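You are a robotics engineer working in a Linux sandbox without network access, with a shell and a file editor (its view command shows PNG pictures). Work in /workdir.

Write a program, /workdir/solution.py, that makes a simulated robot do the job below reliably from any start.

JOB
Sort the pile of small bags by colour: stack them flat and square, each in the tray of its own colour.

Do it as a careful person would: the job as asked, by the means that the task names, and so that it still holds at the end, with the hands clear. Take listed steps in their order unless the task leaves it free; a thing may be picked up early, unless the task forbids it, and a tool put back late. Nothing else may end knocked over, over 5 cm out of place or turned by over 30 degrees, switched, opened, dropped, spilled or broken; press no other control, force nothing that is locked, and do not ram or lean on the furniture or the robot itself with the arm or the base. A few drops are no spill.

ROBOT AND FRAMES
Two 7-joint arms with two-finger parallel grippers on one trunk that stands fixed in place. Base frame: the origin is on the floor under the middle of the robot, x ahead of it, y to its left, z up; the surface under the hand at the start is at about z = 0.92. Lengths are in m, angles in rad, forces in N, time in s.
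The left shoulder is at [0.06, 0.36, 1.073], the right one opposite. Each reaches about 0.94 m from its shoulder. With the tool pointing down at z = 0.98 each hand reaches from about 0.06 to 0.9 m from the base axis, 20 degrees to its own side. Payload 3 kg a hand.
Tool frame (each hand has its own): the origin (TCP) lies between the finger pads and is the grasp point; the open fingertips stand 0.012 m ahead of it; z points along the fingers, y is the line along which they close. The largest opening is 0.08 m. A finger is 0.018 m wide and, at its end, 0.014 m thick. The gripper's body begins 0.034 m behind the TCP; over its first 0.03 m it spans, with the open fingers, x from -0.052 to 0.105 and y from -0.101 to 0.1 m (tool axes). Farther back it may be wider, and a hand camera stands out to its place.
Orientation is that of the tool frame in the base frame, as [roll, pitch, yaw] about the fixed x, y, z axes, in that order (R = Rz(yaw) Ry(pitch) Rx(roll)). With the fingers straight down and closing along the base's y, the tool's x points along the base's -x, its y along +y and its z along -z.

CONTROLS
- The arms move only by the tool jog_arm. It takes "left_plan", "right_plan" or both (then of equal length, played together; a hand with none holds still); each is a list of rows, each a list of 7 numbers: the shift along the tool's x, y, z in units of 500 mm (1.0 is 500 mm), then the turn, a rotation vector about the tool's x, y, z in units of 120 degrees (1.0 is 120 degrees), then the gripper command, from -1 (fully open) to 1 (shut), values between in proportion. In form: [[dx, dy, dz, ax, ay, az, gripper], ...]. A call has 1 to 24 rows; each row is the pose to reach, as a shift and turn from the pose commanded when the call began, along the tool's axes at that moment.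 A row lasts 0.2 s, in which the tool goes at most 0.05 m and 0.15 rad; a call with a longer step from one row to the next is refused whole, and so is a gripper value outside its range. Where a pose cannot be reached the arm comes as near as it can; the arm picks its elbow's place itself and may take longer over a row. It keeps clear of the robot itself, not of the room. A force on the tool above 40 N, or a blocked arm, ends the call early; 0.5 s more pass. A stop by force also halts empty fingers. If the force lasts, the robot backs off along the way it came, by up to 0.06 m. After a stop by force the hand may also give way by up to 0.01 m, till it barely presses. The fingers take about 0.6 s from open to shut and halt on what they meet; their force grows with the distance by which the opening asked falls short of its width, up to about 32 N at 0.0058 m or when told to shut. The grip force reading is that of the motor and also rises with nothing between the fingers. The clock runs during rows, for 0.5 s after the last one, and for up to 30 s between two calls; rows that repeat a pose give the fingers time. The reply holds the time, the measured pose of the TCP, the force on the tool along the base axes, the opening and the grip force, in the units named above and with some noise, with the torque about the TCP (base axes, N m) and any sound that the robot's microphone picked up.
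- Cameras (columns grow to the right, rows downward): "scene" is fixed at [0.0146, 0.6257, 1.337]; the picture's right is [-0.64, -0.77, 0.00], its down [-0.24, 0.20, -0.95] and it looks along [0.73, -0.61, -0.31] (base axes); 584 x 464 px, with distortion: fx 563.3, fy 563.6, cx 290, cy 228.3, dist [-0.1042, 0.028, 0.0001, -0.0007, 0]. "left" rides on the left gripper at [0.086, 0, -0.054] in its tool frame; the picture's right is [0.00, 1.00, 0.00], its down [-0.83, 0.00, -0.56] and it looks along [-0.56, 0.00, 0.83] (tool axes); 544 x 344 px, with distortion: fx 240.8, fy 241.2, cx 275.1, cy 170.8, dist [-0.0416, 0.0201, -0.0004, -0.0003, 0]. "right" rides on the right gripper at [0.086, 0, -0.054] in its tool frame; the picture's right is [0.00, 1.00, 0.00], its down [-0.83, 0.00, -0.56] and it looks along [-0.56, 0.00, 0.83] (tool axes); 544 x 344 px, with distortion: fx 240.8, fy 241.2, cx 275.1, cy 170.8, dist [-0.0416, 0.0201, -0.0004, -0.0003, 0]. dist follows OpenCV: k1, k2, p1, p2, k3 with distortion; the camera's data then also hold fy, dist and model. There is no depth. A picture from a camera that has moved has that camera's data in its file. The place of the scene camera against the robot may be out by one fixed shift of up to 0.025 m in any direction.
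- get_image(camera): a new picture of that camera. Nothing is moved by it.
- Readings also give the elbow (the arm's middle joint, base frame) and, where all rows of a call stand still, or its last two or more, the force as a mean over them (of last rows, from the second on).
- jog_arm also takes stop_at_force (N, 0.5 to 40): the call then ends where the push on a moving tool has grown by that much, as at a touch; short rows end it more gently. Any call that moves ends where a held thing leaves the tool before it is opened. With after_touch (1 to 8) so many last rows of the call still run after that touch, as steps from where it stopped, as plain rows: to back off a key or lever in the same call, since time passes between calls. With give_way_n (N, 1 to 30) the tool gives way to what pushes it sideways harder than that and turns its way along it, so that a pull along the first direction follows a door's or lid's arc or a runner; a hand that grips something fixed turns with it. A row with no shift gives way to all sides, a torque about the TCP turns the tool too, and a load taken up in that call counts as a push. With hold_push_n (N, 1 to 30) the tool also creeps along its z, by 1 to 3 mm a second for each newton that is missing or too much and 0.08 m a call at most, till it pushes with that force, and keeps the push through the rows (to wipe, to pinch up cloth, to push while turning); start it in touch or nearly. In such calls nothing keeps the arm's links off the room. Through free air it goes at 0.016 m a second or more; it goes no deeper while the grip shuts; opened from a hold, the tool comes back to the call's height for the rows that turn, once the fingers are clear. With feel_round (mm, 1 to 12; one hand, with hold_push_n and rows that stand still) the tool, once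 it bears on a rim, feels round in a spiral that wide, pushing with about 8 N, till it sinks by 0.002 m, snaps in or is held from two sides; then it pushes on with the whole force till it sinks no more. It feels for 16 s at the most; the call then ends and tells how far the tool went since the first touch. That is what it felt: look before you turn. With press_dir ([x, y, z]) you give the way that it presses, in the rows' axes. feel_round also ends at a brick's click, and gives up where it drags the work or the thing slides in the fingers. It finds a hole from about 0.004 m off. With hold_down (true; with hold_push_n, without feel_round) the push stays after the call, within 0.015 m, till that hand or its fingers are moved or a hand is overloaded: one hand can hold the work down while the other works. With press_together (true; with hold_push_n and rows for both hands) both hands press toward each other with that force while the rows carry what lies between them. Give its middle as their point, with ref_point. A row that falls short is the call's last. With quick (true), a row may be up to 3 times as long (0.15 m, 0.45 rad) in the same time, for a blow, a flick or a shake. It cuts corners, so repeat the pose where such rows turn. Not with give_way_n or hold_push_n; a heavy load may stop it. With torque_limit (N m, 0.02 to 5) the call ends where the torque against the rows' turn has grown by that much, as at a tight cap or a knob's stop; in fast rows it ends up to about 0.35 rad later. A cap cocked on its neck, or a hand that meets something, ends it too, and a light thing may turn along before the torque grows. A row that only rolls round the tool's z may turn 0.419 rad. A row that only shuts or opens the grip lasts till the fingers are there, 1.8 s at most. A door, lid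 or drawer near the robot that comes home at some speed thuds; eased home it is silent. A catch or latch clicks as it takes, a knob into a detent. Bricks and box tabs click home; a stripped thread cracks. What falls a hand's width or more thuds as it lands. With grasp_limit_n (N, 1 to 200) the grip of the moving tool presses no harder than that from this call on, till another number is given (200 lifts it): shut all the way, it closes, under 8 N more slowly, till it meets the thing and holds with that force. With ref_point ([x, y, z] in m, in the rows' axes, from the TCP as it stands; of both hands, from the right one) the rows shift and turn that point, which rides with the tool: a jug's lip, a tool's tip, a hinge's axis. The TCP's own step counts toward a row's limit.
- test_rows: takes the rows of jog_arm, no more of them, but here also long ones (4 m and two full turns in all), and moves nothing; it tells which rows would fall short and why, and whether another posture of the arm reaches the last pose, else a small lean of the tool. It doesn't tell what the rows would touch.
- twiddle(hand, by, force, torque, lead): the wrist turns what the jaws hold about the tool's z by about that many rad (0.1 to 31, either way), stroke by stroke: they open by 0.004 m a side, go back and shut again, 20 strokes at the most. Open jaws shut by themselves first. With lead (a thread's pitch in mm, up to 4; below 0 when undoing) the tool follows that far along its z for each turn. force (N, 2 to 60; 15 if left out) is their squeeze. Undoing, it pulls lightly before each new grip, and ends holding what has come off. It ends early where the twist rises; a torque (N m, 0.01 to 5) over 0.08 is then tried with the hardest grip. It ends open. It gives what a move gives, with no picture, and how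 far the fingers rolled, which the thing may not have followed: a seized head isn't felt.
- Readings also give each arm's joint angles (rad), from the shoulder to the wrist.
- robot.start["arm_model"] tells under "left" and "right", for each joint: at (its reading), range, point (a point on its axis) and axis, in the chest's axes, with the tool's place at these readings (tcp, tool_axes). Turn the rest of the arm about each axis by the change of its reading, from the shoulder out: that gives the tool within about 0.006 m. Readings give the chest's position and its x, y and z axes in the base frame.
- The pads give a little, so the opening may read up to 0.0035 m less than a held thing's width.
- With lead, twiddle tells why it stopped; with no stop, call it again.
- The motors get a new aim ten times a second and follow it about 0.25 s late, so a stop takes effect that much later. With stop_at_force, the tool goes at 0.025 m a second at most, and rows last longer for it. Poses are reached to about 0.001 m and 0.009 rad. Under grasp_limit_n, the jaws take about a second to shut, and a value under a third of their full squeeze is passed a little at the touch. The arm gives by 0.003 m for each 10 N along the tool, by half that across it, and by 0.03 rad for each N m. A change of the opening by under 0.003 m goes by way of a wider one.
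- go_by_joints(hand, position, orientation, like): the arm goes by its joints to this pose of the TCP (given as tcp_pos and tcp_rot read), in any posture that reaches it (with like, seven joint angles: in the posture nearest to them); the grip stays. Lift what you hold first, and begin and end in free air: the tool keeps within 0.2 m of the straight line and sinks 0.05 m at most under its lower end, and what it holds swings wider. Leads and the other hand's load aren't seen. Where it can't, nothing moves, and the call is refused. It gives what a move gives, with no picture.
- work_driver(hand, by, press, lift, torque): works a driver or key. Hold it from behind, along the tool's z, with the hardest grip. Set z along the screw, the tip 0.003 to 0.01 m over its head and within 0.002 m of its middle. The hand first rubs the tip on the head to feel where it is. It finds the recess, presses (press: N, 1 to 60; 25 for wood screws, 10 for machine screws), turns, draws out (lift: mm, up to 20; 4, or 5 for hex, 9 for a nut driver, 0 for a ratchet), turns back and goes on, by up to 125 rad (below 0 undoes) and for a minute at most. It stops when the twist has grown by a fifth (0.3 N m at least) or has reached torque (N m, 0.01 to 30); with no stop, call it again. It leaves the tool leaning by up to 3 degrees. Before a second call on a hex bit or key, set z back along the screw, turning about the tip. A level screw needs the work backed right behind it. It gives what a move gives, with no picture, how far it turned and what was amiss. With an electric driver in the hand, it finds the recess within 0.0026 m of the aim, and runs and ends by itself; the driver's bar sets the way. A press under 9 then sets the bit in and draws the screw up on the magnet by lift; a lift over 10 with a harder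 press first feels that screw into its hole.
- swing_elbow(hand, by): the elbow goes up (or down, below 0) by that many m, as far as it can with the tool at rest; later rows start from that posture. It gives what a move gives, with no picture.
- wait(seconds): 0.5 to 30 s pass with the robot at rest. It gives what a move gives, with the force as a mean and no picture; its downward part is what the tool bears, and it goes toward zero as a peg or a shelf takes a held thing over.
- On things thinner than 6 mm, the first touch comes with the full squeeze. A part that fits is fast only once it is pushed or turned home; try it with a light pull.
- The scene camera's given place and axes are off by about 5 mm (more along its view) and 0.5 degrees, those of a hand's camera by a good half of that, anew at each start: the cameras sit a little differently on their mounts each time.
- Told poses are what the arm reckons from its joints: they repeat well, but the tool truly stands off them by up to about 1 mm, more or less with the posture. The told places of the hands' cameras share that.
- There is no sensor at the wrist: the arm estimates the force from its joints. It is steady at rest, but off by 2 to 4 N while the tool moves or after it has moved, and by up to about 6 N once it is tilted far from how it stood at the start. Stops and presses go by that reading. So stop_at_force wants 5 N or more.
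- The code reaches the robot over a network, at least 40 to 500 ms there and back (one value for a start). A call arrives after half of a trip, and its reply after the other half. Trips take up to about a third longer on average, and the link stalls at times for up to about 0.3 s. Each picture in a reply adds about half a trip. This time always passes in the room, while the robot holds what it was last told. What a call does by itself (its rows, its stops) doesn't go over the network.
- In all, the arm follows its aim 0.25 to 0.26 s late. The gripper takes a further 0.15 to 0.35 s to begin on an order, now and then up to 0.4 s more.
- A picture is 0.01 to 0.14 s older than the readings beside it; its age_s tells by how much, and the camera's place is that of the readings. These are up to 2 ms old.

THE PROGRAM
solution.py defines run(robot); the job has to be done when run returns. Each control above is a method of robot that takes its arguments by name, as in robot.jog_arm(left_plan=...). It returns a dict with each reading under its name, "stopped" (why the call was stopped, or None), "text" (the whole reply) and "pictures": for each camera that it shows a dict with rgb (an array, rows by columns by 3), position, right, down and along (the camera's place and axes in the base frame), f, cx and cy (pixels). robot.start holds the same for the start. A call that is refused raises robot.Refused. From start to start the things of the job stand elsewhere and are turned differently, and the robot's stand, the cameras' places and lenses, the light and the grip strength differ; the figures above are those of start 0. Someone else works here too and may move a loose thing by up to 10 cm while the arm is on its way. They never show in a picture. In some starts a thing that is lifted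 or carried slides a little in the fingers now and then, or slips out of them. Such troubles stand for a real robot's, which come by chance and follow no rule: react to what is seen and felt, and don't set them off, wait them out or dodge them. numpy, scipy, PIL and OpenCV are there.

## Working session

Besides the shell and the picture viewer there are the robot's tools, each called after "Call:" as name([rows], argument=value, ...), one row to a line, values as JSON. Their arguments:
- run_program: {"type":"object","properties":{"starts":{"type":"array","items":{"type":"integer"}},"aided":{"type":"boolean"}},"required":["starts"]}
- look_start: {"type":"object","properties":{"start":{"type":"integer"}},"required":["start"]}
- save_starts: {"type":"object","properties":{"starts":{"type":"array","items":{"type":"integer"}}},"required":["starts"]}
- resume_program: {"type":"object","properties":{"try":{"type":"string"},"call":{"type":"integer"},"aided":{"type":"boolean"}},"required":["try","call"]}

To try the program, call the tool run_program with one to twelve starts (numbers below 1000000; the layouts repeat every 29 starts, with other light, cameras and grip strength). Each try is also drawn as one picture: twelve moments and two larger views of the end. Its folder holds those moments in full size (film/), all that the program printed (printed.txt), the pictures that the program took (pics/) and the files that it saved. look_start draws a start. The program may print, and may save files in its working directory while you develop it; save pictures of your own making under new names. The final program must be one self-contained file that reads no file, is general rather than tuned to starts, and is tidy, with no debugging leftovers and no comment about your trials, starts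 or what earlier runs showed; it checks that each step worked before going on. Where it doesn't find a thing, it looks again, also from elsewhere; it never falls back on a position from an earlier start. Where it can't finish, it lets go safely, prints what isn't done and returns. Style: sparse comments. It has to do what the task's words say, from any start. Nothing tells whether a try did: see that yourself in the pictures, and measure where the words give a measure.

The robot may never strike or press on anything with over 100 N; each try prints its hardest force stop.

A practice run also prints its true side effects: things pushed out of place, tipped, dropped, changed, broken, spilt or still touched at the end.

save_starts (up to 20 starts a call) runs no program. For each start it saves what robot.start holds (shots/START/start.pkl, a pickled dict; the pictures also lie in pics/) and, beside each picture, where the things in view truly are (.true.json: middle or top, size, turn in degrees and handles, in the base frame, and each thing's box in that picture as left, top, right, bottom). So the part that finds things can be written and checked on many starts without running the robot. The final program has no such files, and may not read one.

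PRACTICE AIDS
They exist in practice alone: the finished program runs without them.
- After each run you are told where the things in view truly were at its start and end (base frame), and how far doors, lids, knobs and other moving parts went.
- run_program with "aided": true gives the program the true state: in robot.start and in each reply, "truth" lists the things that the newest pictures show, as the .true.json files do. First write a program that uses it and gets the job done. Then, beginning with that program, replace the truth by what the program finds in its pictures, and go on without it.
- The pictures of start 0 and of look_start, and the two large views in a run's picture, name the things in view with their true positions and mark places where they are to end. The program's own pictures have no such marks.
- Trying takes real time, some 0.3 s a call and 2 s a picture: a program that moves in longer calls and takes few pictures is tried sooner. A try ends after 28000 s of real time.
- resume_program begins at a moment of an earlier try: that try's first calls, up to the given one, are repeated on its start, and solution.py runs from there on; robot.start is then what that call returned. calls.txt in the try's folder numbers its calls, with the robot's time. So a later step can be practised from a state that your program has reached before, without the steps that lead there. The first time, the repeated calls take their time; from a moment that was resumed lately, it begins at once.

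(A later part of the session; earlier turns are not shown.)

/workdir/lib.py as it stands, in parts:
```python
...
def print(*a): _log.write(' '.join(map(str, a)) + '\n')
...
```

Call:
run_program(starts=[222,223,224,227,229,231], aided=false)

```text
start 222: the program ran to its end; ended at 495 s after 191 calls; force stops 0; side effects: none; picture: runs/027_start222/film.png
truly, at the start (base frame, m): small blue bag middle [0.549, 0.078, 0.951], its own corners [[0.456, 0.174, 0.95], [0.427, 0.027, 0.95], [0.623, -0.013, 0.95], [0.652, 0.134, 0.95]], 100% lying open; small blue bag middle [0.55, 0.088, 0.957], its own corners [[0.459, 0.185, 0.957], [0.427, 0.038, 0.956], [0.622, -0.004, 0.956], [0.654, 0.142, 0.956]], 100% lying open; small blue bag middle [0.546, 0.076, 0.959], its own corners [[0.462, 0.178, 0.959], [0.42, 0.034, 0.958], [0.613, -0.021, 0.958], [0.654, 0.123, 0.958]], 100% lying open; small blue bag middle [0.549, 0.077, 0.967], its own corners [[0.463, 0.178, 0.967], [0.424, 0.033, 0.966], [0.617, -0.019, 0.966], [0.656, 0.126, 0.966]], 100% lying open; small red bag middle [0.549, 0.092, 0.953], its own corners [[0.451, 0.181, 0.952], [0.43, 0.033, 0.952], [0.628, 0.005, 0.952], [0.649, 0.153, 0.952]], 100% lying open; small red bag middle [0.552, 0.087, 0.961], its own corners [[0.461, 0.184, 0.961], [0.429, 0.037, 0.96], [0.624, -0.005, 0.96], [0.656, 0.141, 0.96]], 100% lying open; small red bag middle [0.552, 0.09, 0.965], its own corners [[0.461, 0.187, 0.964], [0.428, 0.04, 0.965], [0.624, -0.003, 0.964], [0.656, 0.143, 0.964]], 100% lying open; small red bag middle [0.546, 0.077, 0.971], its own corners [[0.463, 0.18, 0.971], [0.42, 0.036, 0.971], [0.612, -0.021, 0.97], [0.655, 0.123, 0.97]], 100% lying open; small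 green bag middle [0.546, 0.08, 0.955], its own corners [[0.448, 0.169, 0.954], [0.427, 0.021, 0.954], [0.625, -0.007, 0.954], [0.646, 0.142, 0.954]], 100% lying open; small green bag middle [0.549, 0.076, 0.963], its own corners [[0.45, 0.165, 0.963], [0.43, 0.016, 0.962], [0.628, -0.01, 0.962], [0.648, 0.139, 0.962]], 100% lying open; small green bag middle [0.553, 0.086, 0.969], its own corners [[0.469, 0.189, 0.969], [0.427, 0.045, 0.969], [0.619, -0.011, 0.968], [0.661, 0.133, 0.968]], 100% lying open; blue tray middle [0.827, 0.026, 0.928], turned -90.0 degrees; red tray middle [0.827, -0.161, 0.928], turned -90.0 degrees; green tray middle [0.827, 0.213, 0.928], turned -90.0 degrees; flask cup middle [0.7, -0.33, 1.152], turned -70.0 degrees; vacuum flask middle [0.7, -0.33, 1.046], turned -70.0 degrees
truly, at the end (base frame, m): small blue bag middle [0.837, 0.027, 0.931], its own corners [[0.727, 0.101, 0.931], [0.729, -0.049, 0.931], [0.929, -0.046, 0.931], [0.927, 0.104, 0.931]], 100% lying open; small blue bag middle [0.838, 0.026, 0.929], its own corners [[0.728, 0.1, 0.929], [0.729, -0.049, 0.929], [0.929, -0.048, 0.929], [0.928, 0.101, 0.929]], 100% lying open; small blue bag middle [0.837, 0.025, 0.927], its own corners [[0.727, 0.1, 0.927], [0.728, -0.05, 0.927], [0.928, -0.049, 0.927], [0.927, 0.101, 0.927]], 100% lying open; small blue bag middle [0.837, 0.026, 0.925], its own corners [[0.727, 0.101, 0.925], [0.727, -0.049, 0.925], [0.927, -0.049, 0.925], [0.927, 0.1, 0.925]], 100% lying open; small red bag middle [0.838, -0.162, 0.931], its own corners [[0.729, -0.087, 0.931], [0.728, -0.237, 0.931], [0.928, -0.237, 0.931], [0.929, -0.087, 0.931]], 100% lying open; small red bag middle [0.838, -0.163, 0.929], its own corners [[0.729, -0.087, 0.929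], [0.728, -0.237, 0.929], [0.928, -0.239, 0.929], [0.929, -0.089, 0.929]], 100% lying open; small red bag middle [0.837, -0.163, 0.927], its own corners [[0.728, -0.087, 0.927], [0.727, -0.237, 0.927], [0.927, -0.238, 0.927], [0.928, -0.088, 0.927]], 100% lying open; small red bag middle [0.84, -0.162, 0.925], its own corners [[0.73, -0.087, 0.925], [0.73, -0.237, 0.925], [0.93, -0.237, 0.925], [0.93, -0.087, 0.925]], 100% lying open; small green bag middle [0.837, 0.212, 0.929], its own corners [[0.729, 0.289, 0.929], [0.726, 0.14, 0.929], [0.926, 0.136, 0.929], [0.929, 0.286, 0.929]], 100% lying open; small green bag middle [0.836, 0.213, 0.927], its own corners [[0.726, 0.287, 0.927], [0.727, 0.137, 0.927], [0.927, 0.139, 0.927], [0.926, 0.288, 0.927]], 100% lying open; small green bag middle [0.835, 0.211, 0.925], its own corners [[0.726, 0.287, 0.925], [0.725, 0.137, 0.925], [0.925, 0.136, 0.925], [0.926, 0.286, 0.925]], 100% lying open; blue tray middle [0.827, 0.026, 0.928], turned -90.0 degrees; red tray middle [0.827, -0.161, 0.928], turned -90.0 degrees; green tray middle [0.827, 0.213, 0.928], turned -90.0 degrees; flask cup middle [0.7, -0.33, 1.152], turned -70.0 degrees; red memory card middle [0.564, 0.405, 0.944], turned -90.0 degrees
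truly, parts that move: stationery drawer slides from 0 (shut) to 250 (open) mm: 0 at the start, 0 to 0 on the way, 0 at the end

start 223: the program ran to its end; ended at 452 s after 184 calls; force stops 0; side effects: none; picture: runs/027_start223/film.png
truly, at the start (base frame, m): small blue bag middle [0.533, 0.058, 0.951], its own corners [[0.424, 0.134, 0.95], [0.423, -0.016, 0.95], [0.623, -0.018, 0.95], [0.624, 0.132, 0.95]], 100% lying open; small blue bag middle [0.532, 0.068, 0.957], its own corners [[0.424, 0.145, 0.957], [0.421, -0.004, 0.956], [0.621, -0.009, 0.956], [0.624, 0.141, 0.956]], 100% lying open; small blue bag middle [0.531, 0.055, 0.959], its own corners [[0.429, 0.14, 0.959], [0.415, -0.01, 0.958], [0.615, -0.027, 0.958], [0.628, 0.122, 0.958]], 100% lying open; small blue bag middle [0.534, 0.057, 0.967], its own corners [[0.43, 0.139, 0.967], [0.419, -0.01, 0.966], [0.619, -0.025, 0.966], [0.629, 0.125, 0.966]], 100% lying open; small red bag middle [0.53, 0.071, 0.953], its own corners [[0.417, 0.141, 0.952], [0.425, -0.009, 0.952], [0.625, 0.001, 0.952], [0.617, 0.151, 0.952]], 100% lying open; small red bag middle [0.535, 0.067, 0.961], its own corners [[0.427, 0.145, 0.961], [0.423, -0.005, 0.96], [0.623, -0.01, 0.96], [0.627, 0.14, 0.96]], 100% lying open; small red bag middle [0.534, 0.07, 0.965], its own corners [[0.426, 0.148, 0.964], [0.422, -0.002, 0.965], [0.622, -0.008, 0.964], [0.626, 0.142, 0.964]], 100% lying open; small red bag middle [0.531, 0.056, 0.971], its own corners [[0.43, 0.141, 0.971], [0.415, -0.008, 0.971], [0.614, -0.028, 0.97], [0.629, 0.122, 0.97]], 100% lying open; small green bag middle [0.53, 0.059, 0.955], its own corners [[0.417, 0.128, 0.954], [0.425, -0.022, 0.954], [0.624, -0.011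, 0.954], [0.616, 0.139, 0.954]], 100% lying open; small green bag middle [0.533, 0.056, 0.963], its own corners [[0.42, 0.124, 0.963], [0.428, -0.025, 0.962], [0.628, -0.014, 0.962], [0.619, 0.136, 0.962]], 100% lying open; small green bag middle [0.536, 0.067, 0.969], its own corners [[0.434, 0.151, 0.969], [0.42, 0.002, 0.969], [0.62, -0.016, 0.968], [0.633, 0.133, 0.968]], 100% lying open; blue tray middle [0.827, 0.026, 0.928], turned -90.0 degrees; red tray middle [0.827, -0.161, 0.928], turned -90.0 degrees; green tray middle [0.827, 0.213, 0.928], turned -90.0 degrees; flask cup middle [0.7, -0.33, 1.152], turned -70.0 degrees; vacuum flask middle [0.7, -0.33, 1.046], turned -70.0 degrees
truly, at the end (base frame, m): small blue bag middle [0.836, 0.027, 0.931], its own corners [[0.727, 0.102, 0.931], [0.726, -0.048, 0.931], [0.926, -0.049, 0.931], [0.927, 0.101, 0.931]], 100% lying open; small blue bag middle [0.838, 0.027, 0.929], its own corners [[0.729, 0.102, 0.929], [0.729, -0.048, 0.929], [0.929, -0.048, 0.929], [0.929, 0.102, 0.929]], 100% lying open; small blue bag middle [0.838, 0.027, 0.927], its own corners [[0.729, 0.103, 0.927], [0.728, -0.047, 0.927], [0.928, -0.048, 0.927], [0.929, 0.102, 0.927]], 100% lying open; small blue bag middle [0.836, 0.027, 0.925], its own corners [[0.726, 0.101, 0.925], [0.727, -0.049, 0.925], [0.927, -0.048, 0.925], [0.926, 0.102, 0.925]], 100% lying open; small red bag middle [0.834, -0.161, 0.931], its own corners [[0.724, -0.086, 0.931], [0.724, -0.236, 0.931], [0.924, -0.237, 0.931], [0.924, -0.087, 0.931]], 100% lying open; small red bag middle [0.837, -0.161, 0.929], its own corners [[0.728, -0.086, 0.929], [0.728, -0.236, 0.929], [0.928, -0.236, 0.929], [0.928, -0.086, 0.929]], 100% lying open; small red bag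 middle [0.837, -0.16, 0.927], its own corners [[0.728, -0.085, 0.927], [0.727, -0.235, 0.927], [0.927, -0.236, 0.927], [0.928, -0.086, 0.927]], 100% lying open; small red bag middle [0.838, -0.162, 0.925], its own corners [[0.729, -0.087, 0.925], [0.729, -0.237, 0.925], [0.929, -0.237, 0.925], [0.929, -0.087, 0.925]], 100% lying open; small green bag middle [0.836, 0.213, 0.929], its own corners [[0.726, 0.288, 0.929], [0.726, 0.138, 0.929], [0.926, 0.137, 0.929], [0.926, 0.287, 0.929]], 100% lying open; small green bag middle [0.836, 0.213, 0.927], its own corners [[0.726, 0.288, 0.927], [0.727, 0.138, 0.927], [0.927, 0.138, 0.927], [0.926, 0.288, 0.927]], 100% lying open; blue tray middle [0.827, 0.026, 0.928], turned -90.0 degrees; red tray middle [0.827, -0.161, 0.928], turned -90.0 degrees; green tray middle [0.827, 0.213, 0.928], turned -90.0 degrees; flask cup middle [0.7, -0.33, 1.152], turned -70.0 degrees; red memory card middle [0.564, 0.405, 0.944], turned -90.0 degrees; grey lid middle [0.56, 0.495, 0.931], turned -90.0 degrees
truly, parts that move: stationery drawer slides from 0 (shut) to 250 (open) mm: 0 at the start, 0 to 0 on the way, 0 at the end

start 224: the program ran to its end; ended at 487 s after 182 calls; force stops 0; side effects: none; picture: runs/027_start224/film.png
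truly, at the start (base frame, m): small blue bag middle [0.529, 0.066, 0.951], its own corners [[0.41, 0.124, 0.95], [0.432, -0.024, 0.95], [0.63, 0.006, 0.95], [0.608, 0.154, 0.95]], 100% lying open; small blue bag middle [0.527, 0.076, 0.957], its own corners [[0.408, 0.136, 0.957], [0.429, -0.013, 0.956], [0.627, 0.014, 0.956], [0.607, 0.162, 0.956]], 100% lying open; small blue bag middle [0.528, 0.063, 0.959], its own corners [[0.413, 0.13, 0.959], [0.424, -0.019, 0.958], [0.623, -0.005, 0.958], [0.613, 0.144, 0.958]], 100% lying open; small blue bag middle [0.53, 0.065, 0.967], its own corners [[0.415, 0.13, 0.967], [0.428, -0.019, 0.966], [0.627, -0.002, 0.966], [0.614, 0.148, 0.966]], 100% lying open; small red bag middle [0.525, 0.079, 0.953], its own corners [[0.402, 0.13, 0.952], [0.433, -0.017, 0.952], [0.629, 0.024, 0.952], [0.598, 0.171, 0.952]], 100% lying open; small red bag middle [0.529, 0.076, 0.961], its own corners [[0.411, 0.135, 0.961], [0.431, -0.013, 0.96], [0.629, 0.014, 0.96], [0.609, 0.162, 0.96]], 100% lying open; small red bag middle [0.528, 0.078, 0.965], its own corners [[0.41, 0.138, 0.964], [0.429, -0.011, 0.965], [0.628, 0.015, 0.964], [0.608, 0.164, 0.964]], 100% lying open; small red bag middle [0.528, 0.064, 0.971], its own corners [[0.414, 0.132, 0.971], [0.423, -0.017, 0.971], [0.623, -0.006, 0.97], [0.614, 0.144, 0.97]], 100% lying open; small green bag middle [0.526, 0.067, 0.955], its own corners [[0.403, 0.117, 0.954], [0.435, -0.029, 0.954], [0.63, 0.012, 0.954], [0.599, 0.159, 0.954]], 100% lying open; small green bag middle [0.53, 0.064, 0.963], its own corners [[0.407, 0.114, 0.963], [0.439, -0.032, 0.962], [0.634, 0.011, 0.962], [0.602, 0.157, 0.962]], 100% lying open; small green bag middle [0.531, 0.075, 0.969], its own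 corners [[0.417, 0.143, 0.969], [0.427, -0.007, 0.969], [0.626, 0.007, 0.968], [0.616, 0.156, 0.968]], 100% lying open; blue tray middle [0.777, 0.026, 0.928], turned -90.0 degrees; red tray middle [0.782, -0.169, 0.928], turned -90.0 degrees; green tray middle [0.777, 0.213, 0.928], turned -90.0 degrees; flask cup middle [0.65, -0.33, 1.152], turned -70.0 degrees; vacuum flask middle [0.65, -0.33, 1.046], turned -70.0 degrees
truly, at the end (base frame, m): small blue bag middle [0.785, 0.027, 0.931], its own corners [[0.676, 0.102, 0.931], [0.676, -0.048, 0.931], [0.876, -0.048, 0.931], [0.876, 0.102, 0.931]], 100% lying open; small blue bag middle [0.787, 0.027, 0.929], its own corners [[0.678, 0.102, 0.929], [0.678, -0.048, 0.929], [0.878, -0.048, 0.929], [0.878, 0.102, 0.929]], 100% lying open; small blue bag middle [0.786, 0.027, 0.927], its own corners [[0.678, 0.103, 0.927], [0.676, -0.047, 0.927], [0.876, -0.049, 0.927], [0.877, 0.101, 0.927]], 100% lying open; small blue bag middle [0.786, 0.026, 0.925], its own corners [[0.677, 0.102, 0.925], [0.675, -0.048, 0.925], [0.875, -0.05, 0.925], [0.877, 0.1, 0.925]], 100% lying open; small red bag middle [0.791, -0.169, 0.931], its own corners [[0.681, -0.094, 0.931], [0.681, -0.244, 0.931], [0.881, -0.244, 0.931], [0.881, -0.094, 0.931]], 100% lying open; small red bag middle [0.789, -0.169, 0.929], its own corners [[0.68, -0.094, 0.929], [0.679, -0.244, 0.929], [0.879, -0.245, 0.929], [0.88, -0.095, 0.929]], 100% lying open; small red bag middle [0.79, -0.169, 0.927], its own corners [[0.682, -0.092, 0.927], [0.68, -0.242, 0.927], [0.88, -0.245, 0.927], [0.882, -0.095, 0.927]], 100% lying open; small red bag middle [0.79, -0.169, 0.925], its own corners [[0.682, -0.093, 0.925], [0.68, -0.243, 0.925], [0.88, -0.245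, 0.925], [0.882, -0.095, 0.925]], 100% lying open; small green bag middle [0.786, 0.214, 0.929], its own corners [[0.676, 0.288, 0.929], [0.677, 0.139, 0.929], [0.877, 0.139, 0.929], [0.876, 0.289, 0.929]], 100% lying open; small green bag middle [0.786, 0.212, 0.927], its own corners [[0.677, 0.288, 0.927], [0.676, 0.138, 0.927], [0.876, 0.137, 0.927], [0.877, 0.287, 0.927]], 100% lying open; small green bag middle [0.786, 0.213, 0.925], its own corners [[0.677, 0.288, 0.925], [0.676, 0.139, 0.925], [0.876, 0.138, 0.925], [0.877, 0.288, 0.925]], 100% lying open; blue tray middle [0.777, 0.026, 0.928], turned -90.0 degrees; red tray middle [0.782, -0.169, 0.928], turned -90.0 degrees; green tray middle [0.777, 0.213, 0.928], turned -90.0 degrees; flask cup middle [0.65, -0.33, 1.152], turned -70.0 degrees; red memory card middle [0.514, 0.405, 0.944], turned -90.0 degrees
truly, parts that move: stationery drawer slides from 0 (shut) to 250 (open) mm: 0 at the start, 0 to 0 on the way, 0 at the end

start 227: the program ran to its end; ended at 460 s after 183 calls; force stops 0; side effects: none; picture: runs/027_start227/film.png
truly, at the start (base frame, m): small blue bag middle [0.491, 0.111, 0.951], its own corners [[0.396, 0.204, 0.95], [0.37, 0.056, 0.95], [0.567, 0.022, 0.95], [0.593, 0.169, 0.95]], 100% lying open; small blue bag middle [0.492, 0.121, 0.957], its own corners [[0.398, 0.215, 0.957], [0.37, 0.068, 0.956], [0.567, 0.03, 0.956], [0.595, 0.178, 0.956]], 100% lying open; small blue bag middle [0.489, 0.109, 0.959], its own corners [[0.401, 0.209, 0.959], [0.364, 0.063, 0.958], [0.558, 0.013, 0.958], [0.595, 0.159, 0.958]], 100% lying open; small blue bag middle [0.491, 0.109, 0.967], its own corners [[0.403, 0.208, 0.967], [0.368, 0.062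, 0.966], [0.562, 0.015, 0.966], [0.597, 0.161, 0.966]], 100% lying open; small red bag middle [0.491, 0.124, 0.953], its own corners [[0.391, 0.211, 0.952], [0.373, 0.062, 0.952], [0.572, 0.039, 0.952], [0.589, 0.188, 0.952]], 100% lying open; small red bag middle [0.494, 0.12, 0.961], its own corners [[0.401, 0.214, 0.961], [0.373, 0.067, 0.96], [0.569, 0.029, 0.96], [0.597, 0.177, 0.96]], 100% lying open; small red bag middle [0.494, 0.122, 0.965], its own corners [[0.401, 0.217, 0.964], [0.372, 0.07, 0.965], [0.568, 0.031, 0.964], [0.597, 0.179, 0.964]], 100% lying open; small red bag middle [0.489, 0.109, 0.971], its own corners [[0.403, 0.21, 0.971], [0.364, 0.065, 0.971], [0.557, 0.013, 0.97], [0.596, 0.158, 0.97]], 100% lying open; small green bag middle [0.488, 0.112, 0.955], its own corners [[0.388, 0.199, 0.954], [0.371, 0.05, 0.954], [0.57, 0.028, 0.954], [0.587, 0.177, 0.954]], 100% lying open; small green bag middle [0.491, 0.109, 0.963], its own corners [[0.39, 0.195, 0.963], [0.374, 0.046, 0.962], [0.573, 0.025, 0.962], [0.589, 0.174, 0.962]], 100% lying open; small green bag middle [0.496, 0.119, 0.969], its own corners [[0.408, 0.219, 0.969], [0.371, 0.074, 0.969], [0.564, 0.023, 0.968], [0.602, 0.169, 0.968]], 100% lying open; blue tray middle [0.777, 0.026, 0.928], turned -90.0 degrees; red tray middle [0.777, -0.161, 0.928], turned -90.0 degrees; green tray middle [0.777, 0.213, 0.928], turned -90.0 degrees; flask cup middle [0.65, -0.33, 1.152], turned -70.0 degrees; orange battery middle [0.564, 0.405, 0.952], turned -90.0 degrees
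truly, at the end (base frame, m): small blue bag middle [0.785, 0.027, 0.931], its own corners [[0.675, 0.101, 0.931], [0.676, -0.049, 0.931], [0.876, -0.047, 0.931], [0.875, 0.103, 0.931]], 100% lying open; small blue bag middle [0.788, 0.027, 0.929], its own corners [[0.678, 0.101, 0.929], [0.679, -0.049, 0.929], [0.879, -0.048, 0.929], [0.878, 0.102, 0.929]], 100% lying open; small blue bag middle [0.786, 0.026, 0.927], its own corners [[0.676, 0.1, 0.927], [0.678, -0.05, 0.927], [0.878, -0.048, 0.927], [0.876, 0.102, 0.927]], 100% lying open; small blue bag middle [0.786, 0.026, 0.925], its own corners [[0.676, 0.1, 0.925], [0.677, -0.049, 0.925], [0.877, -0.048, 0.925], [0.876, 0.102, 0.925]], 100% lying open; small red bag middle [0.787, -0.163, 0.931], its own corners [[0.678, -0.088, 0.931], [0.678, -0.238, 0.931], [0.878, -0.238, 0.931], [0.878, -0.088, 0.931]], 100% lying open; small red bag middle [0.785, -0.161, 0.929], its own corners [[0.675, -0.087, 0.929], [0.676, -0.237, 0.929], [0.876, -0.236, 0.929], [0.875, -0.086, 0.929]], 100% lying open; small red bag middle [0.787, -0.161, 0.927], its own corners [[0.678, -0.087, 0.927], [0.678, -0.236, 0.927], [0.878, -0.236, 0.927], [0.878, -0.086, 0.927]], 100% lying open; small red bag middle [0.789, -0.162, 0.925], its own corners [[0.68, -0.086, 0.925], [0.679, -0.236, 0.925], [0.879, -0.237, 0.925], [0.88, -0.087, 0.925]], 100% lying open; small green bag middle [0.786, 0.213, 0.929], its own corners [[0.677, 0.287, 0.929], [0.677, 0.137, 0.929], [0.877, 0.138, 0.929], [0.877, 0.288, 0.929]], 100% lying open; small green bag middle [0.785, 0.213, 0.927], its own corners [[0.676, 0.289, 0.927], [0.676, 0.139, 0.927], [0.876, 0.138, 0.927], [0.876, 0.288, 0.927]], 100% lying open; small green bag middle [0.785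, 0.212, 0.925], its own corners [[0.676, 0.288, 0.925], [0.675, 0.138, 0.925], [0.875, 0.137, 0.925], [0.876, 0.287, 0.925]], 100% lying open; blue tray middle [0.777, 0.026, 0.928], turned -90.0 degrees; red tray middle [0.777, -0.161, 0.928], turned -90.0 degrees; green tray middle [0.777, 0.213, 0.928], turned -90.0 degrees; flask cup middle [0.65, -0.33, 1.152], turned -70.0 degrees; red memory card middle [0.514, 0.405, 0.944], turned -90.0 degrees

start 229: the program ran to its end; ended at 467 s after 190 calls; force stops 0; side effects: none; picture: runs/027_start229/film.png
truly, at the start (base frame, m): small blue bag middle [0.5, 0.005, 0.951], its own corners [[0.367, 0.002, 0.95], [0.455, -0.12, 0.95], [0.617, -0.003, 0.95], [0.529, 0.119, 0.95]], 100% lying open; small blue bag middle [0.493, 0.013, 0.957], its own corners [[0.361, 0.011, 0.957], [0.447, -0.112, 0.956], [0.61, 0.003, 0.956], [0.525, 0.126, 0.956]], 100% lying open; small blue bag middle [0.5, 0.002, 0.959], its own corners [[0.368, 0.009, 0.959], [0.445, -0.119, 0.958], [0.616, -0.016, 0.958], [0.539, 0.113, 0.958]], 100% lying open; small blue bag middle [0.501, 0.004, 0.967], its own corners [[0.369, 0.009, 0.967], [0.449, -0.118, 0.966], [0.618, -0.011, 0.966], [0.538, 0.116, 0.966]], 100% lying open; small red bag middle [0.49, 0.014, 0.953], its own corners [[0.358, 0.003, 0.952], [0.453, -0.113, 0.952], [0.608, 0.013, 0.952], [0.513, 0.129, 0.952]], 100% lying open; small red bag middle [0.496, 0.013, 0.961], its own corners [[0.363, 0.012, 0.961], [0.449, -0.111, 0.96], [0.613, 0.004, 0.96], [0.527, 0.127, 0.96]], 100% lying open; small red bag middle [0.494, 0.015, 0.965], its own corners [[0.361, 0.014, 0.964], [0.446, -0.109, 0.965], [0.611, 0.005, 0.964], [0.525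, 0.128, 0.964]], 100% lying open; small red bag middle [0.5, 0.002, 0.971], its own corners [[0.367, 0.011, 0.971], [0.444, -0.118, 0.971], [0.616, -0.016, 0.97], [0.539, 0.113, 0.97]], 100% lying open; small green bag middle [0.497, 0.004, 0.955], its own corners [[0.365, -0.007, 0.954], [0.46, -0.123, 0.954], [0.614, 0.003, 0.954], [0.519, 0.119, 0.954]], 100% lying open; small green bag middle [0.501, 0.004, 0.963], its own corners [[0.369, -0.009, 0.963], [0.465, -0.124, 0.962], [0.619, 0.004, 0.962], [0.523, 0.119, 0.962]], 100% lying open; small green bag middle [0.497, 0.014, 0.969], its own corners [[0.365, 0.021, 0.969], [0.442, -0.107, 0.969], [0.614, -0.004, 0.968], [0.536, 0.125, 0.968]], 100% lying open; blue tray middle [0.777, 0.026, 0.928], turned -90.0 degrees; red tray middle [0.777, -0.161, 0.928], turned -90.0 degrees; green tray middle [0.777, 0.213, 0.928], turned -90.0 degrees; flask cup middle [0.65, -0.33, 1.152], turned -70.0 degrees; vacuum flask middle [0.65, -0.33, 1.046], turned -70.0 degrees
truly, at the end (base frame, m): small blue bag middle [0.787, 0.027, 0.931], its own corners [[0.677, 0.1, 0.931], [0.679, -0.05, 0.931], [0.879, -0.047, 0.931], [0.877, 0.103, 0.931]], 100% lying open; small blue bag middle [0.788, 0.027, 0.929], its own corners [[0.677, 0.101, 0.929], [0.679, -0.049, 0.929], [0.879, -0.047, 0.929], [0.877, 0.103, 0.929]], 100% lying open; small blue bag middle [0.785, 0.025, 0.927], its own corners [[0.676, 0.101, 0.927], [0.675, -0.049, 0.927], [0.875, -0.051, 0.927], [0.876, 0.099, 0.927]], 100% lying open; small blue bag middle [0.785, 0.028, 0.925], its own corners [[0.675, 0.102, 0.925], [0.677, -0.048, 0.925], [0.876, -0.046, 0.925], [0.875, 0.104, 0.925]], 100% lying open; small red bag middle [0.786, -0.162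, 0.931], its own corners [[0.676, -0.088, 0.931], [0.677, -0.237, 0.931], [0.877, -0.236, 0.931], [0.876, -0.086, 0.931]], 100% lying open; small red bag middle [0.786, -0.162, 0.929], its own corners [[0.677, -0.086, 0.929], [0.677, -0.236, 0.929], [0.877, -0.237, 0.929], [0.877, -0.087, 0.929]], 100% lying open; small red bag middle [0.786, -0.162, 0.927], its own corners [[0.677, -0.086, 0.927], [0.677, -0.236, 0.927], [0.877, -0.237, 0.927], [0.877, -0.087, 0.927]], 100% lying open; small red bag middle [0.787, -0.162, 0.925], its own corners [[0.678, -0.086, 0.925], [0.677, -0.236, 0.925], [0.877, -0.238, 0.925], [0.878, -0.088, 0.925]], 100% lying open; small green bag middle [0.786, 0.211, 0.929], its own corners [[0.677, 0.288, 0.929], [0.676, 0.138, 0.929], [0.876, 0.135, 0.929], [0.877, 0.285, 0.929]], 100% lying open; small green bag middle [0.786, 0.212, 0.927], its own corners [[0.677, 0.287, 0.927], [0.676, 0.138, 0.927], [0.876, 0.137, 0.927], [0.877, 0.287, 0.927]], 100% lying open; small green bag middle [0.785, 0.212, 0.925], its own corners [[0.676, 0.287, 0.925], [0.676, 0.137, 0.925], [0.876, 0.137, 0.925], [0.876, 0.287, 0.925]], 100% lying open; blue tray middle [0.777, 0.026, 0.928], turned -90.0 degrees; red tray middle [0.777, -0.161, 0.928], turned -90.0 degrees; green tray middle [0.777, 0.213, 0.928], turned -90.0 degrees; flask cup middle [0.65, -0.33, 1.152], turned -70.0 degrees; red memory card middle [0.514, 0.405, 0.944], turned -90.0 degrees
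truly, parts that move: cleaning drawer slides from 0 (shut) to 250 (open) mm: 0 at the start, 0 to 0 on the way, 0 at the end; stationery drawer slides from 0 (shut) to 250 (open) mm: 0 at the start, 0 to 0 on the way, 0 at the end

start 231: the program ran to its end; ended at 477 s after 195 calls; force stops 0; side effects: none; picture: runs/027_start231/film.png
truly, at the start (base frame, m): small blue bag middle [0.506, 0.044, 0.951], its own corners [[0.397, 0.12, 0.95], [0.396, -0.03, 0.95], [0.596, -0.031, 0.95], [0.597, 0.119, 0.95]], 100% lying open; small blue bag middle [0.505, 0.054, 0.957], its own corners [[0.398, 0.131, 0.957], [0.394, -0.019, 0.956], [0.594, -0.023, 0.956], [0.598, 0.127, 0.956]], 100% lying open; small blue bag middle [0.504, 0.041, 0.959], its own corners [[0.402, 0.125, 0.959], [0.389, -0.024, 0.958], [0.588, -0.041, 0.958], [0.601, 0.108, 0.958]], 100% lying open; small blue bag middle [0.507, 0.043, 0.967], its own corners [[0.403, 0.125, 0.967], [0.393, -0.025, 0.966], [0.592, -0.039, 0.966], [0.602, 0.111, 0.966]], 100% lying open; small red bag middle [0.504, 0.057, 0.953], its own corners [[0.391, 0.126, 0.952], [0.398, -0.023, 0.952], [0.598, -0.013, 0.952], [0.59, 0.137, 0.952]], 100% lying open; small red bag middle [0.508, 0.053, 0.961], its own corners [[0.4, 0.131, 0.961], [0.397, -0.019, 0.96], [0.597, -0.024, 0.96], [0.6, 0.126, 0.96]], 100% lying open; small red bag middle [0.507, 0.056, 0.965], its own corners [[0.399, 0.133, 0.964], [0.396, -0.017, 0.965], [0.595, -0.022, 0.964], [0.599, 0.128, 0.964]], 100% lying open; small red bag middle [0.504, 0.042, 0.971], its own corners [[0.403, 0.127, 0.971], [0.388, -0.022, 0.971], [0.587, -0.041, 0.97], [0.602, 0.108, 0.97]], 100% lying open; small green bag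 middle [0.503, 0.045, 0.955], its own corners [[0.39, 0.114, 0.954], [0.398, -0.036, 0.954], [0.598, -0.025, 0.954], [0.59, 0.125, 0.954]], 100% lying open; small green bag middle [0.507, 0.042, 0.963], its own corners [[0.393, 0.11, 0.963], [0.402, -0.04, 0.962], [0.601, -0.027, 0.962], [0.592, 0.122, 0.962]], 100% lying open; small green bag middle [0.509, 0.053, 0.969], its own corners [[0.407, 0.137, 0.969], [0.394, -0.013, 0.969], [0.593, -0.03, 0.968], [0.606, 0.119, 0.968]], 100% lying open; blue tray middle [0.777, 0.026, 0.928], turned -90.0 degrees; red tray middle [0.777, -0.161, 0.928], turned -90.0 degrees; green tray middle [0.777, 0.213, 0.928], turned -90.0 degrees; flask cup middle [0.65, -0.33, 1.152], turned -70.0 degrees; vacuum flask middle [0.65, -0.33, 1.046], turned -70.0 degrees
truly, at the end (base frame, m): small blue bag middle [0.786, 0.026, 0.931], its own corners [[0.676, 0.1, 0.931], [0.677, -0.05, 0.931], [0.877, -0.049, 0.931], [0.876, 0.101, 0.931]], 100% lying open; small blue bag middle [0.786, 0.025, 0.929], its own corners [[0.676, 0.1, 0.929], [0.676, -0.05, 0.929], [0.876, -0.05, 0.929], [0.876, 0.1, 0.929]], 100% lying open; small blue bag middle [0.786, 0.026, 0.927], its own corners [[0.677, 0.1, 0.927], [0.677, -0.05, 0.927], [0.877, -0.049, 0.927], [0.877, 0.101, 0.927]], 100% lying open; small blue bag middle [0.786, 0.027, 0.925], its own corners [[0.677, 0.101, 0.925], [0.677, -0.049, 0.925], [0.877, -0.048, 0.925], [0.877, 0.102, 0.925]], 100% lying open; small red bag middle [0.787, -0.161, 0.931], its own corners [[0.677, -0.086, 0.931], [0.677, -0.236, 0.931], [0.877, -0.236, 0.931], [0.877, -0.086, 0.931]], 100% lying open; small red bag middle [0.786, -0.161, 0.929], its own corners [[0.676, -0.086, 0.929], [0.677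, -0.236, 0.929], [0.877, -0.235, 0.929], [0.876, -0.085, 0.929]], 100% lying open; small red bag middle [0.788, -0.162, 0.927], its own corners [[0.677, -0.088, 0.927], [0.679, -0.238, 0.927], [0.879, -0.236, 0.927], [0.877, -0.086, 0.927]], 100% lying open; small red bag middle [0.789, -0.163, 0.925], its own corners [[0.679, -0.087, 0.925], [0.679, -0.237, 0.925], [0.879, -0.238, 0.925], [0.879, -0.088, 0.925]], 100% lying open; small green bag middle [0.786, 0.21, 0.929], its own corners [[0.677, 0.287, 0.929], [0.675, 0.137, 0.929], [0.875, 0.134, 0.929], [0.877, 0.284, 0.929]], 100% lying open; small green bag middle [0.787, 0.213, 0.927], its own corners [[0.679, 0.29, 0.927], [0.677, 0.14, 0.927], [0.876, 0.137, 0.927], [0.878, 0.287, 0.927]], 100% lying open; small green bag middle [0.785, 0.212, 0.925], its own corners [[0.677, 0.288, 0.925], [0.675, 0.138, 0.925], [0.875, 0.136, 0.925], [0.876, 0.286, 0.925]], 100% lying open; blue tray middle [0.777, 0.026, 0.928], turned -90.0 degrees; red tray middle [0.777, -0.161, 0.928], turned -90.0 degrees; green tray middle [0.777, 0.213, 0.928], turned -90.0 degrees; flask cup middle [0.65, -0.33, 1.152], turned -70.0 degrees; red memory card middle [0.514, 0.405, 0.944], turned -90.0 degrees
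```

```bash
cd /workdir; for d in runs/027_*; do echo "$d: printed=[$(cat $d/printed.txt)]"; done; ls runs/027_start223 runs/027_start223/film; tail -5 runs/027_start223/calls.txt | cut -c1-200
```

```text
runs/027_start222: printed=[]
runs/027_start223: printed=[]
runs/027_start224: printed=[]
runs/027_start227: printed=[]
runs/027_start229: printed=[]
runs/027_start231: printed=[]
runs/027_start223:
calls.txt
film
film.png
pics
printed.txt
solution.py

runs/027_start223/film:
00_0s.png
01_26s.png
02_45s.png
03_75s.png
04_95s.png
05_128s.png
06_158s.png
07_204s.png
08_245s.png
09_308s.png
10_361s.png
11_452s.png
180 447.4 s jog_arm
181 447.5 s get_image
182 447.7 s get_image
183 449.9 s jog_arm
184 451.9 s jog_arm
```

View /workdir/runs/027_start223/film.png

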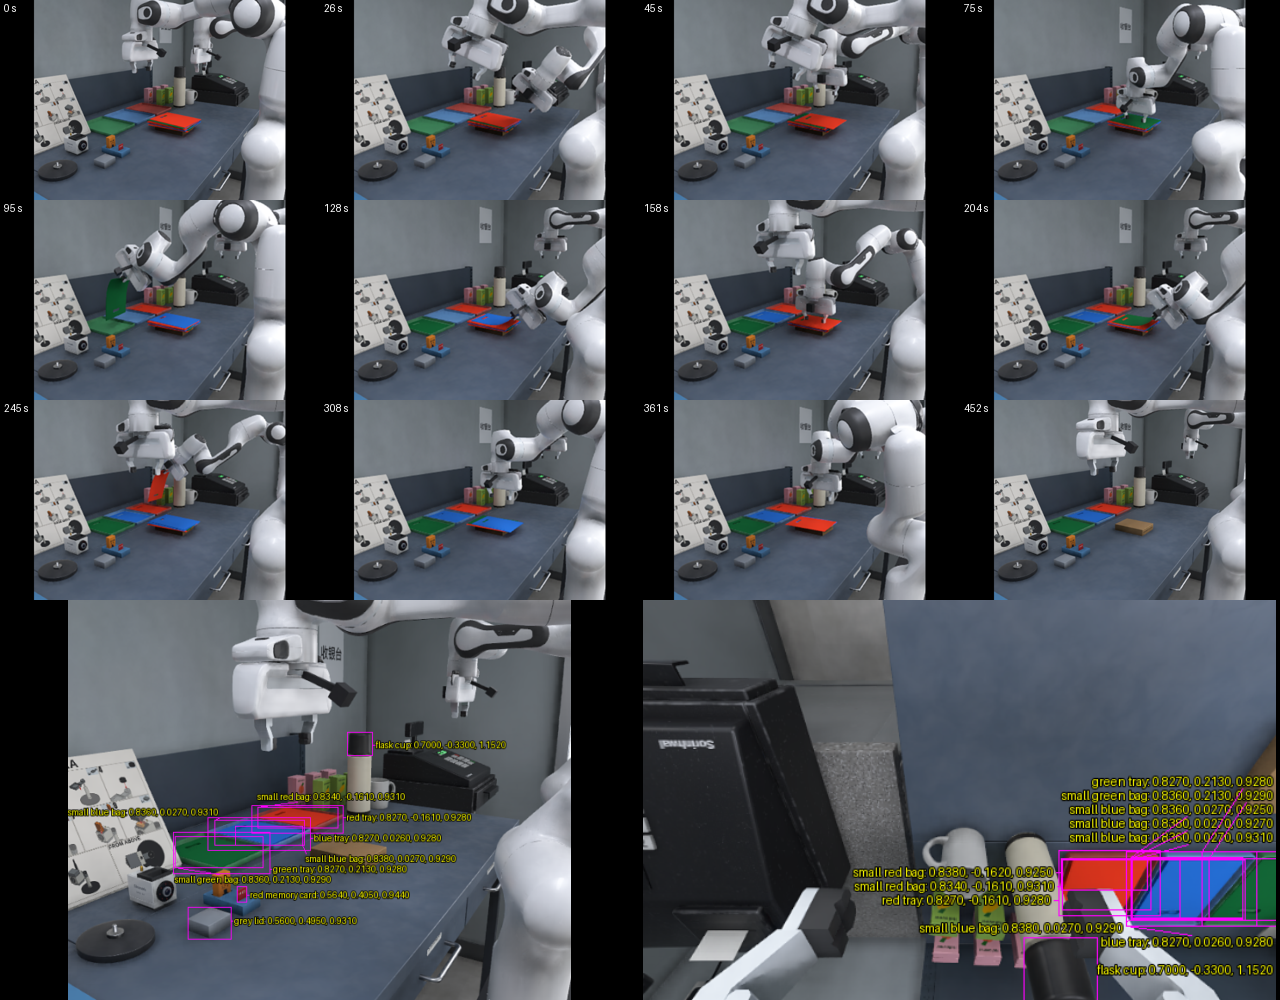

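```bash
cd /workdir && ls runs/027_start223/pics | grep png | sed -n 14,32p | tr '\n' ' '; sed -n 34,56p runs/027_start223/calls.txt | tr '\n' ';'
```

```text
025_right.png 028_right.png 033_right.png 037_right.png 042_right.png 044_right.png 047_left.png 052_left.png 055_left.png 059_left.png 064_left.png 066_left.png 071_left.png 073_left.png 077_left.png 082_left.png 086_left.png 088_right.png 092_right.png 34 62.0 s jog_arm;35 62.1 s get_image;36 66.5 s jog_arm;37 66.7 s get_image;38 74.6 s jog_arm;39 81.2 s jog_arm;40 81.4 s get_image;41 88.0 s jog_arm;42 88.0 s get_image;43 92.6 s jog_arm;44 95.3 s jog_arm;45 95.4 s get_image;46 99.2 s jog_arm;47 100.8 s jog_arm;48 102.4 s jog_arm;49 102.5 s get_image;50 104.6 s jog_arm;51 104.7 s get_image;52 112.4 s jog_arm;53 118.7 s jog_arm;54 118.8 s get_image;55 123.0 s jog_arm;56 123.1 s get_image;
```

```bash
cd /workdir && python3 - <<'EOF'
from PIL import Image
import glob
fs=sorted(glob.glob('runs/027_start223/pics/*_left.png'))
print([f.split('/')[-1] for f in fs])
EOF
python3 - <<'EOF'
from PIL import Image
a=[Image.open('/workdir/runs/027_start223/pics/%s.png'%n) for n in ('047_left','052_left')]
import glob
last=sorted(glob.glob('/workdir/runs/027_start223/pics/*.png'))[-2:]
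a+=[Image.open(f) for f in last]
print(last)
W,H=a[0].size
m=Image.new('RGB',(2*W,2*H))
for i,im in enumerate(a): m.paste(im,(i%2*W,i//2*H))
m.save('/workdir/v/chk223.png')
EOF
```

```text
['000_left.png', '002_left.png', '006_left.png', '008_left.png', '010_left.png', '013_left.png', '015_left.png', '047_left.png', '052_left.png', '055_left.png', '059_left.png', '064_left.png', '066_left.png', '071_left.png', '073_left.png', '077_left.png', '082_left.png', '086_left.png', '105_left.png', '109_left.png', '113_left.png', '117_left.png', '121_left.png', '140_left.png', '144_left.png', '147_left.png', '152_left.png', '155_left.png', '159_left.png', '162_left.png', '166_left.png', '170_left.png', '174_left.png', '177_left.png', '181_left.png', '185_left.png', '203_left.png', '206_left.png', '210_left.png', '214_left.png', '217_left.png', '219_left.png']
['/workdir/runs/027_start223/pics/219_left.png', '/workdir/runs/027_start223/pics/220_right.png']
```

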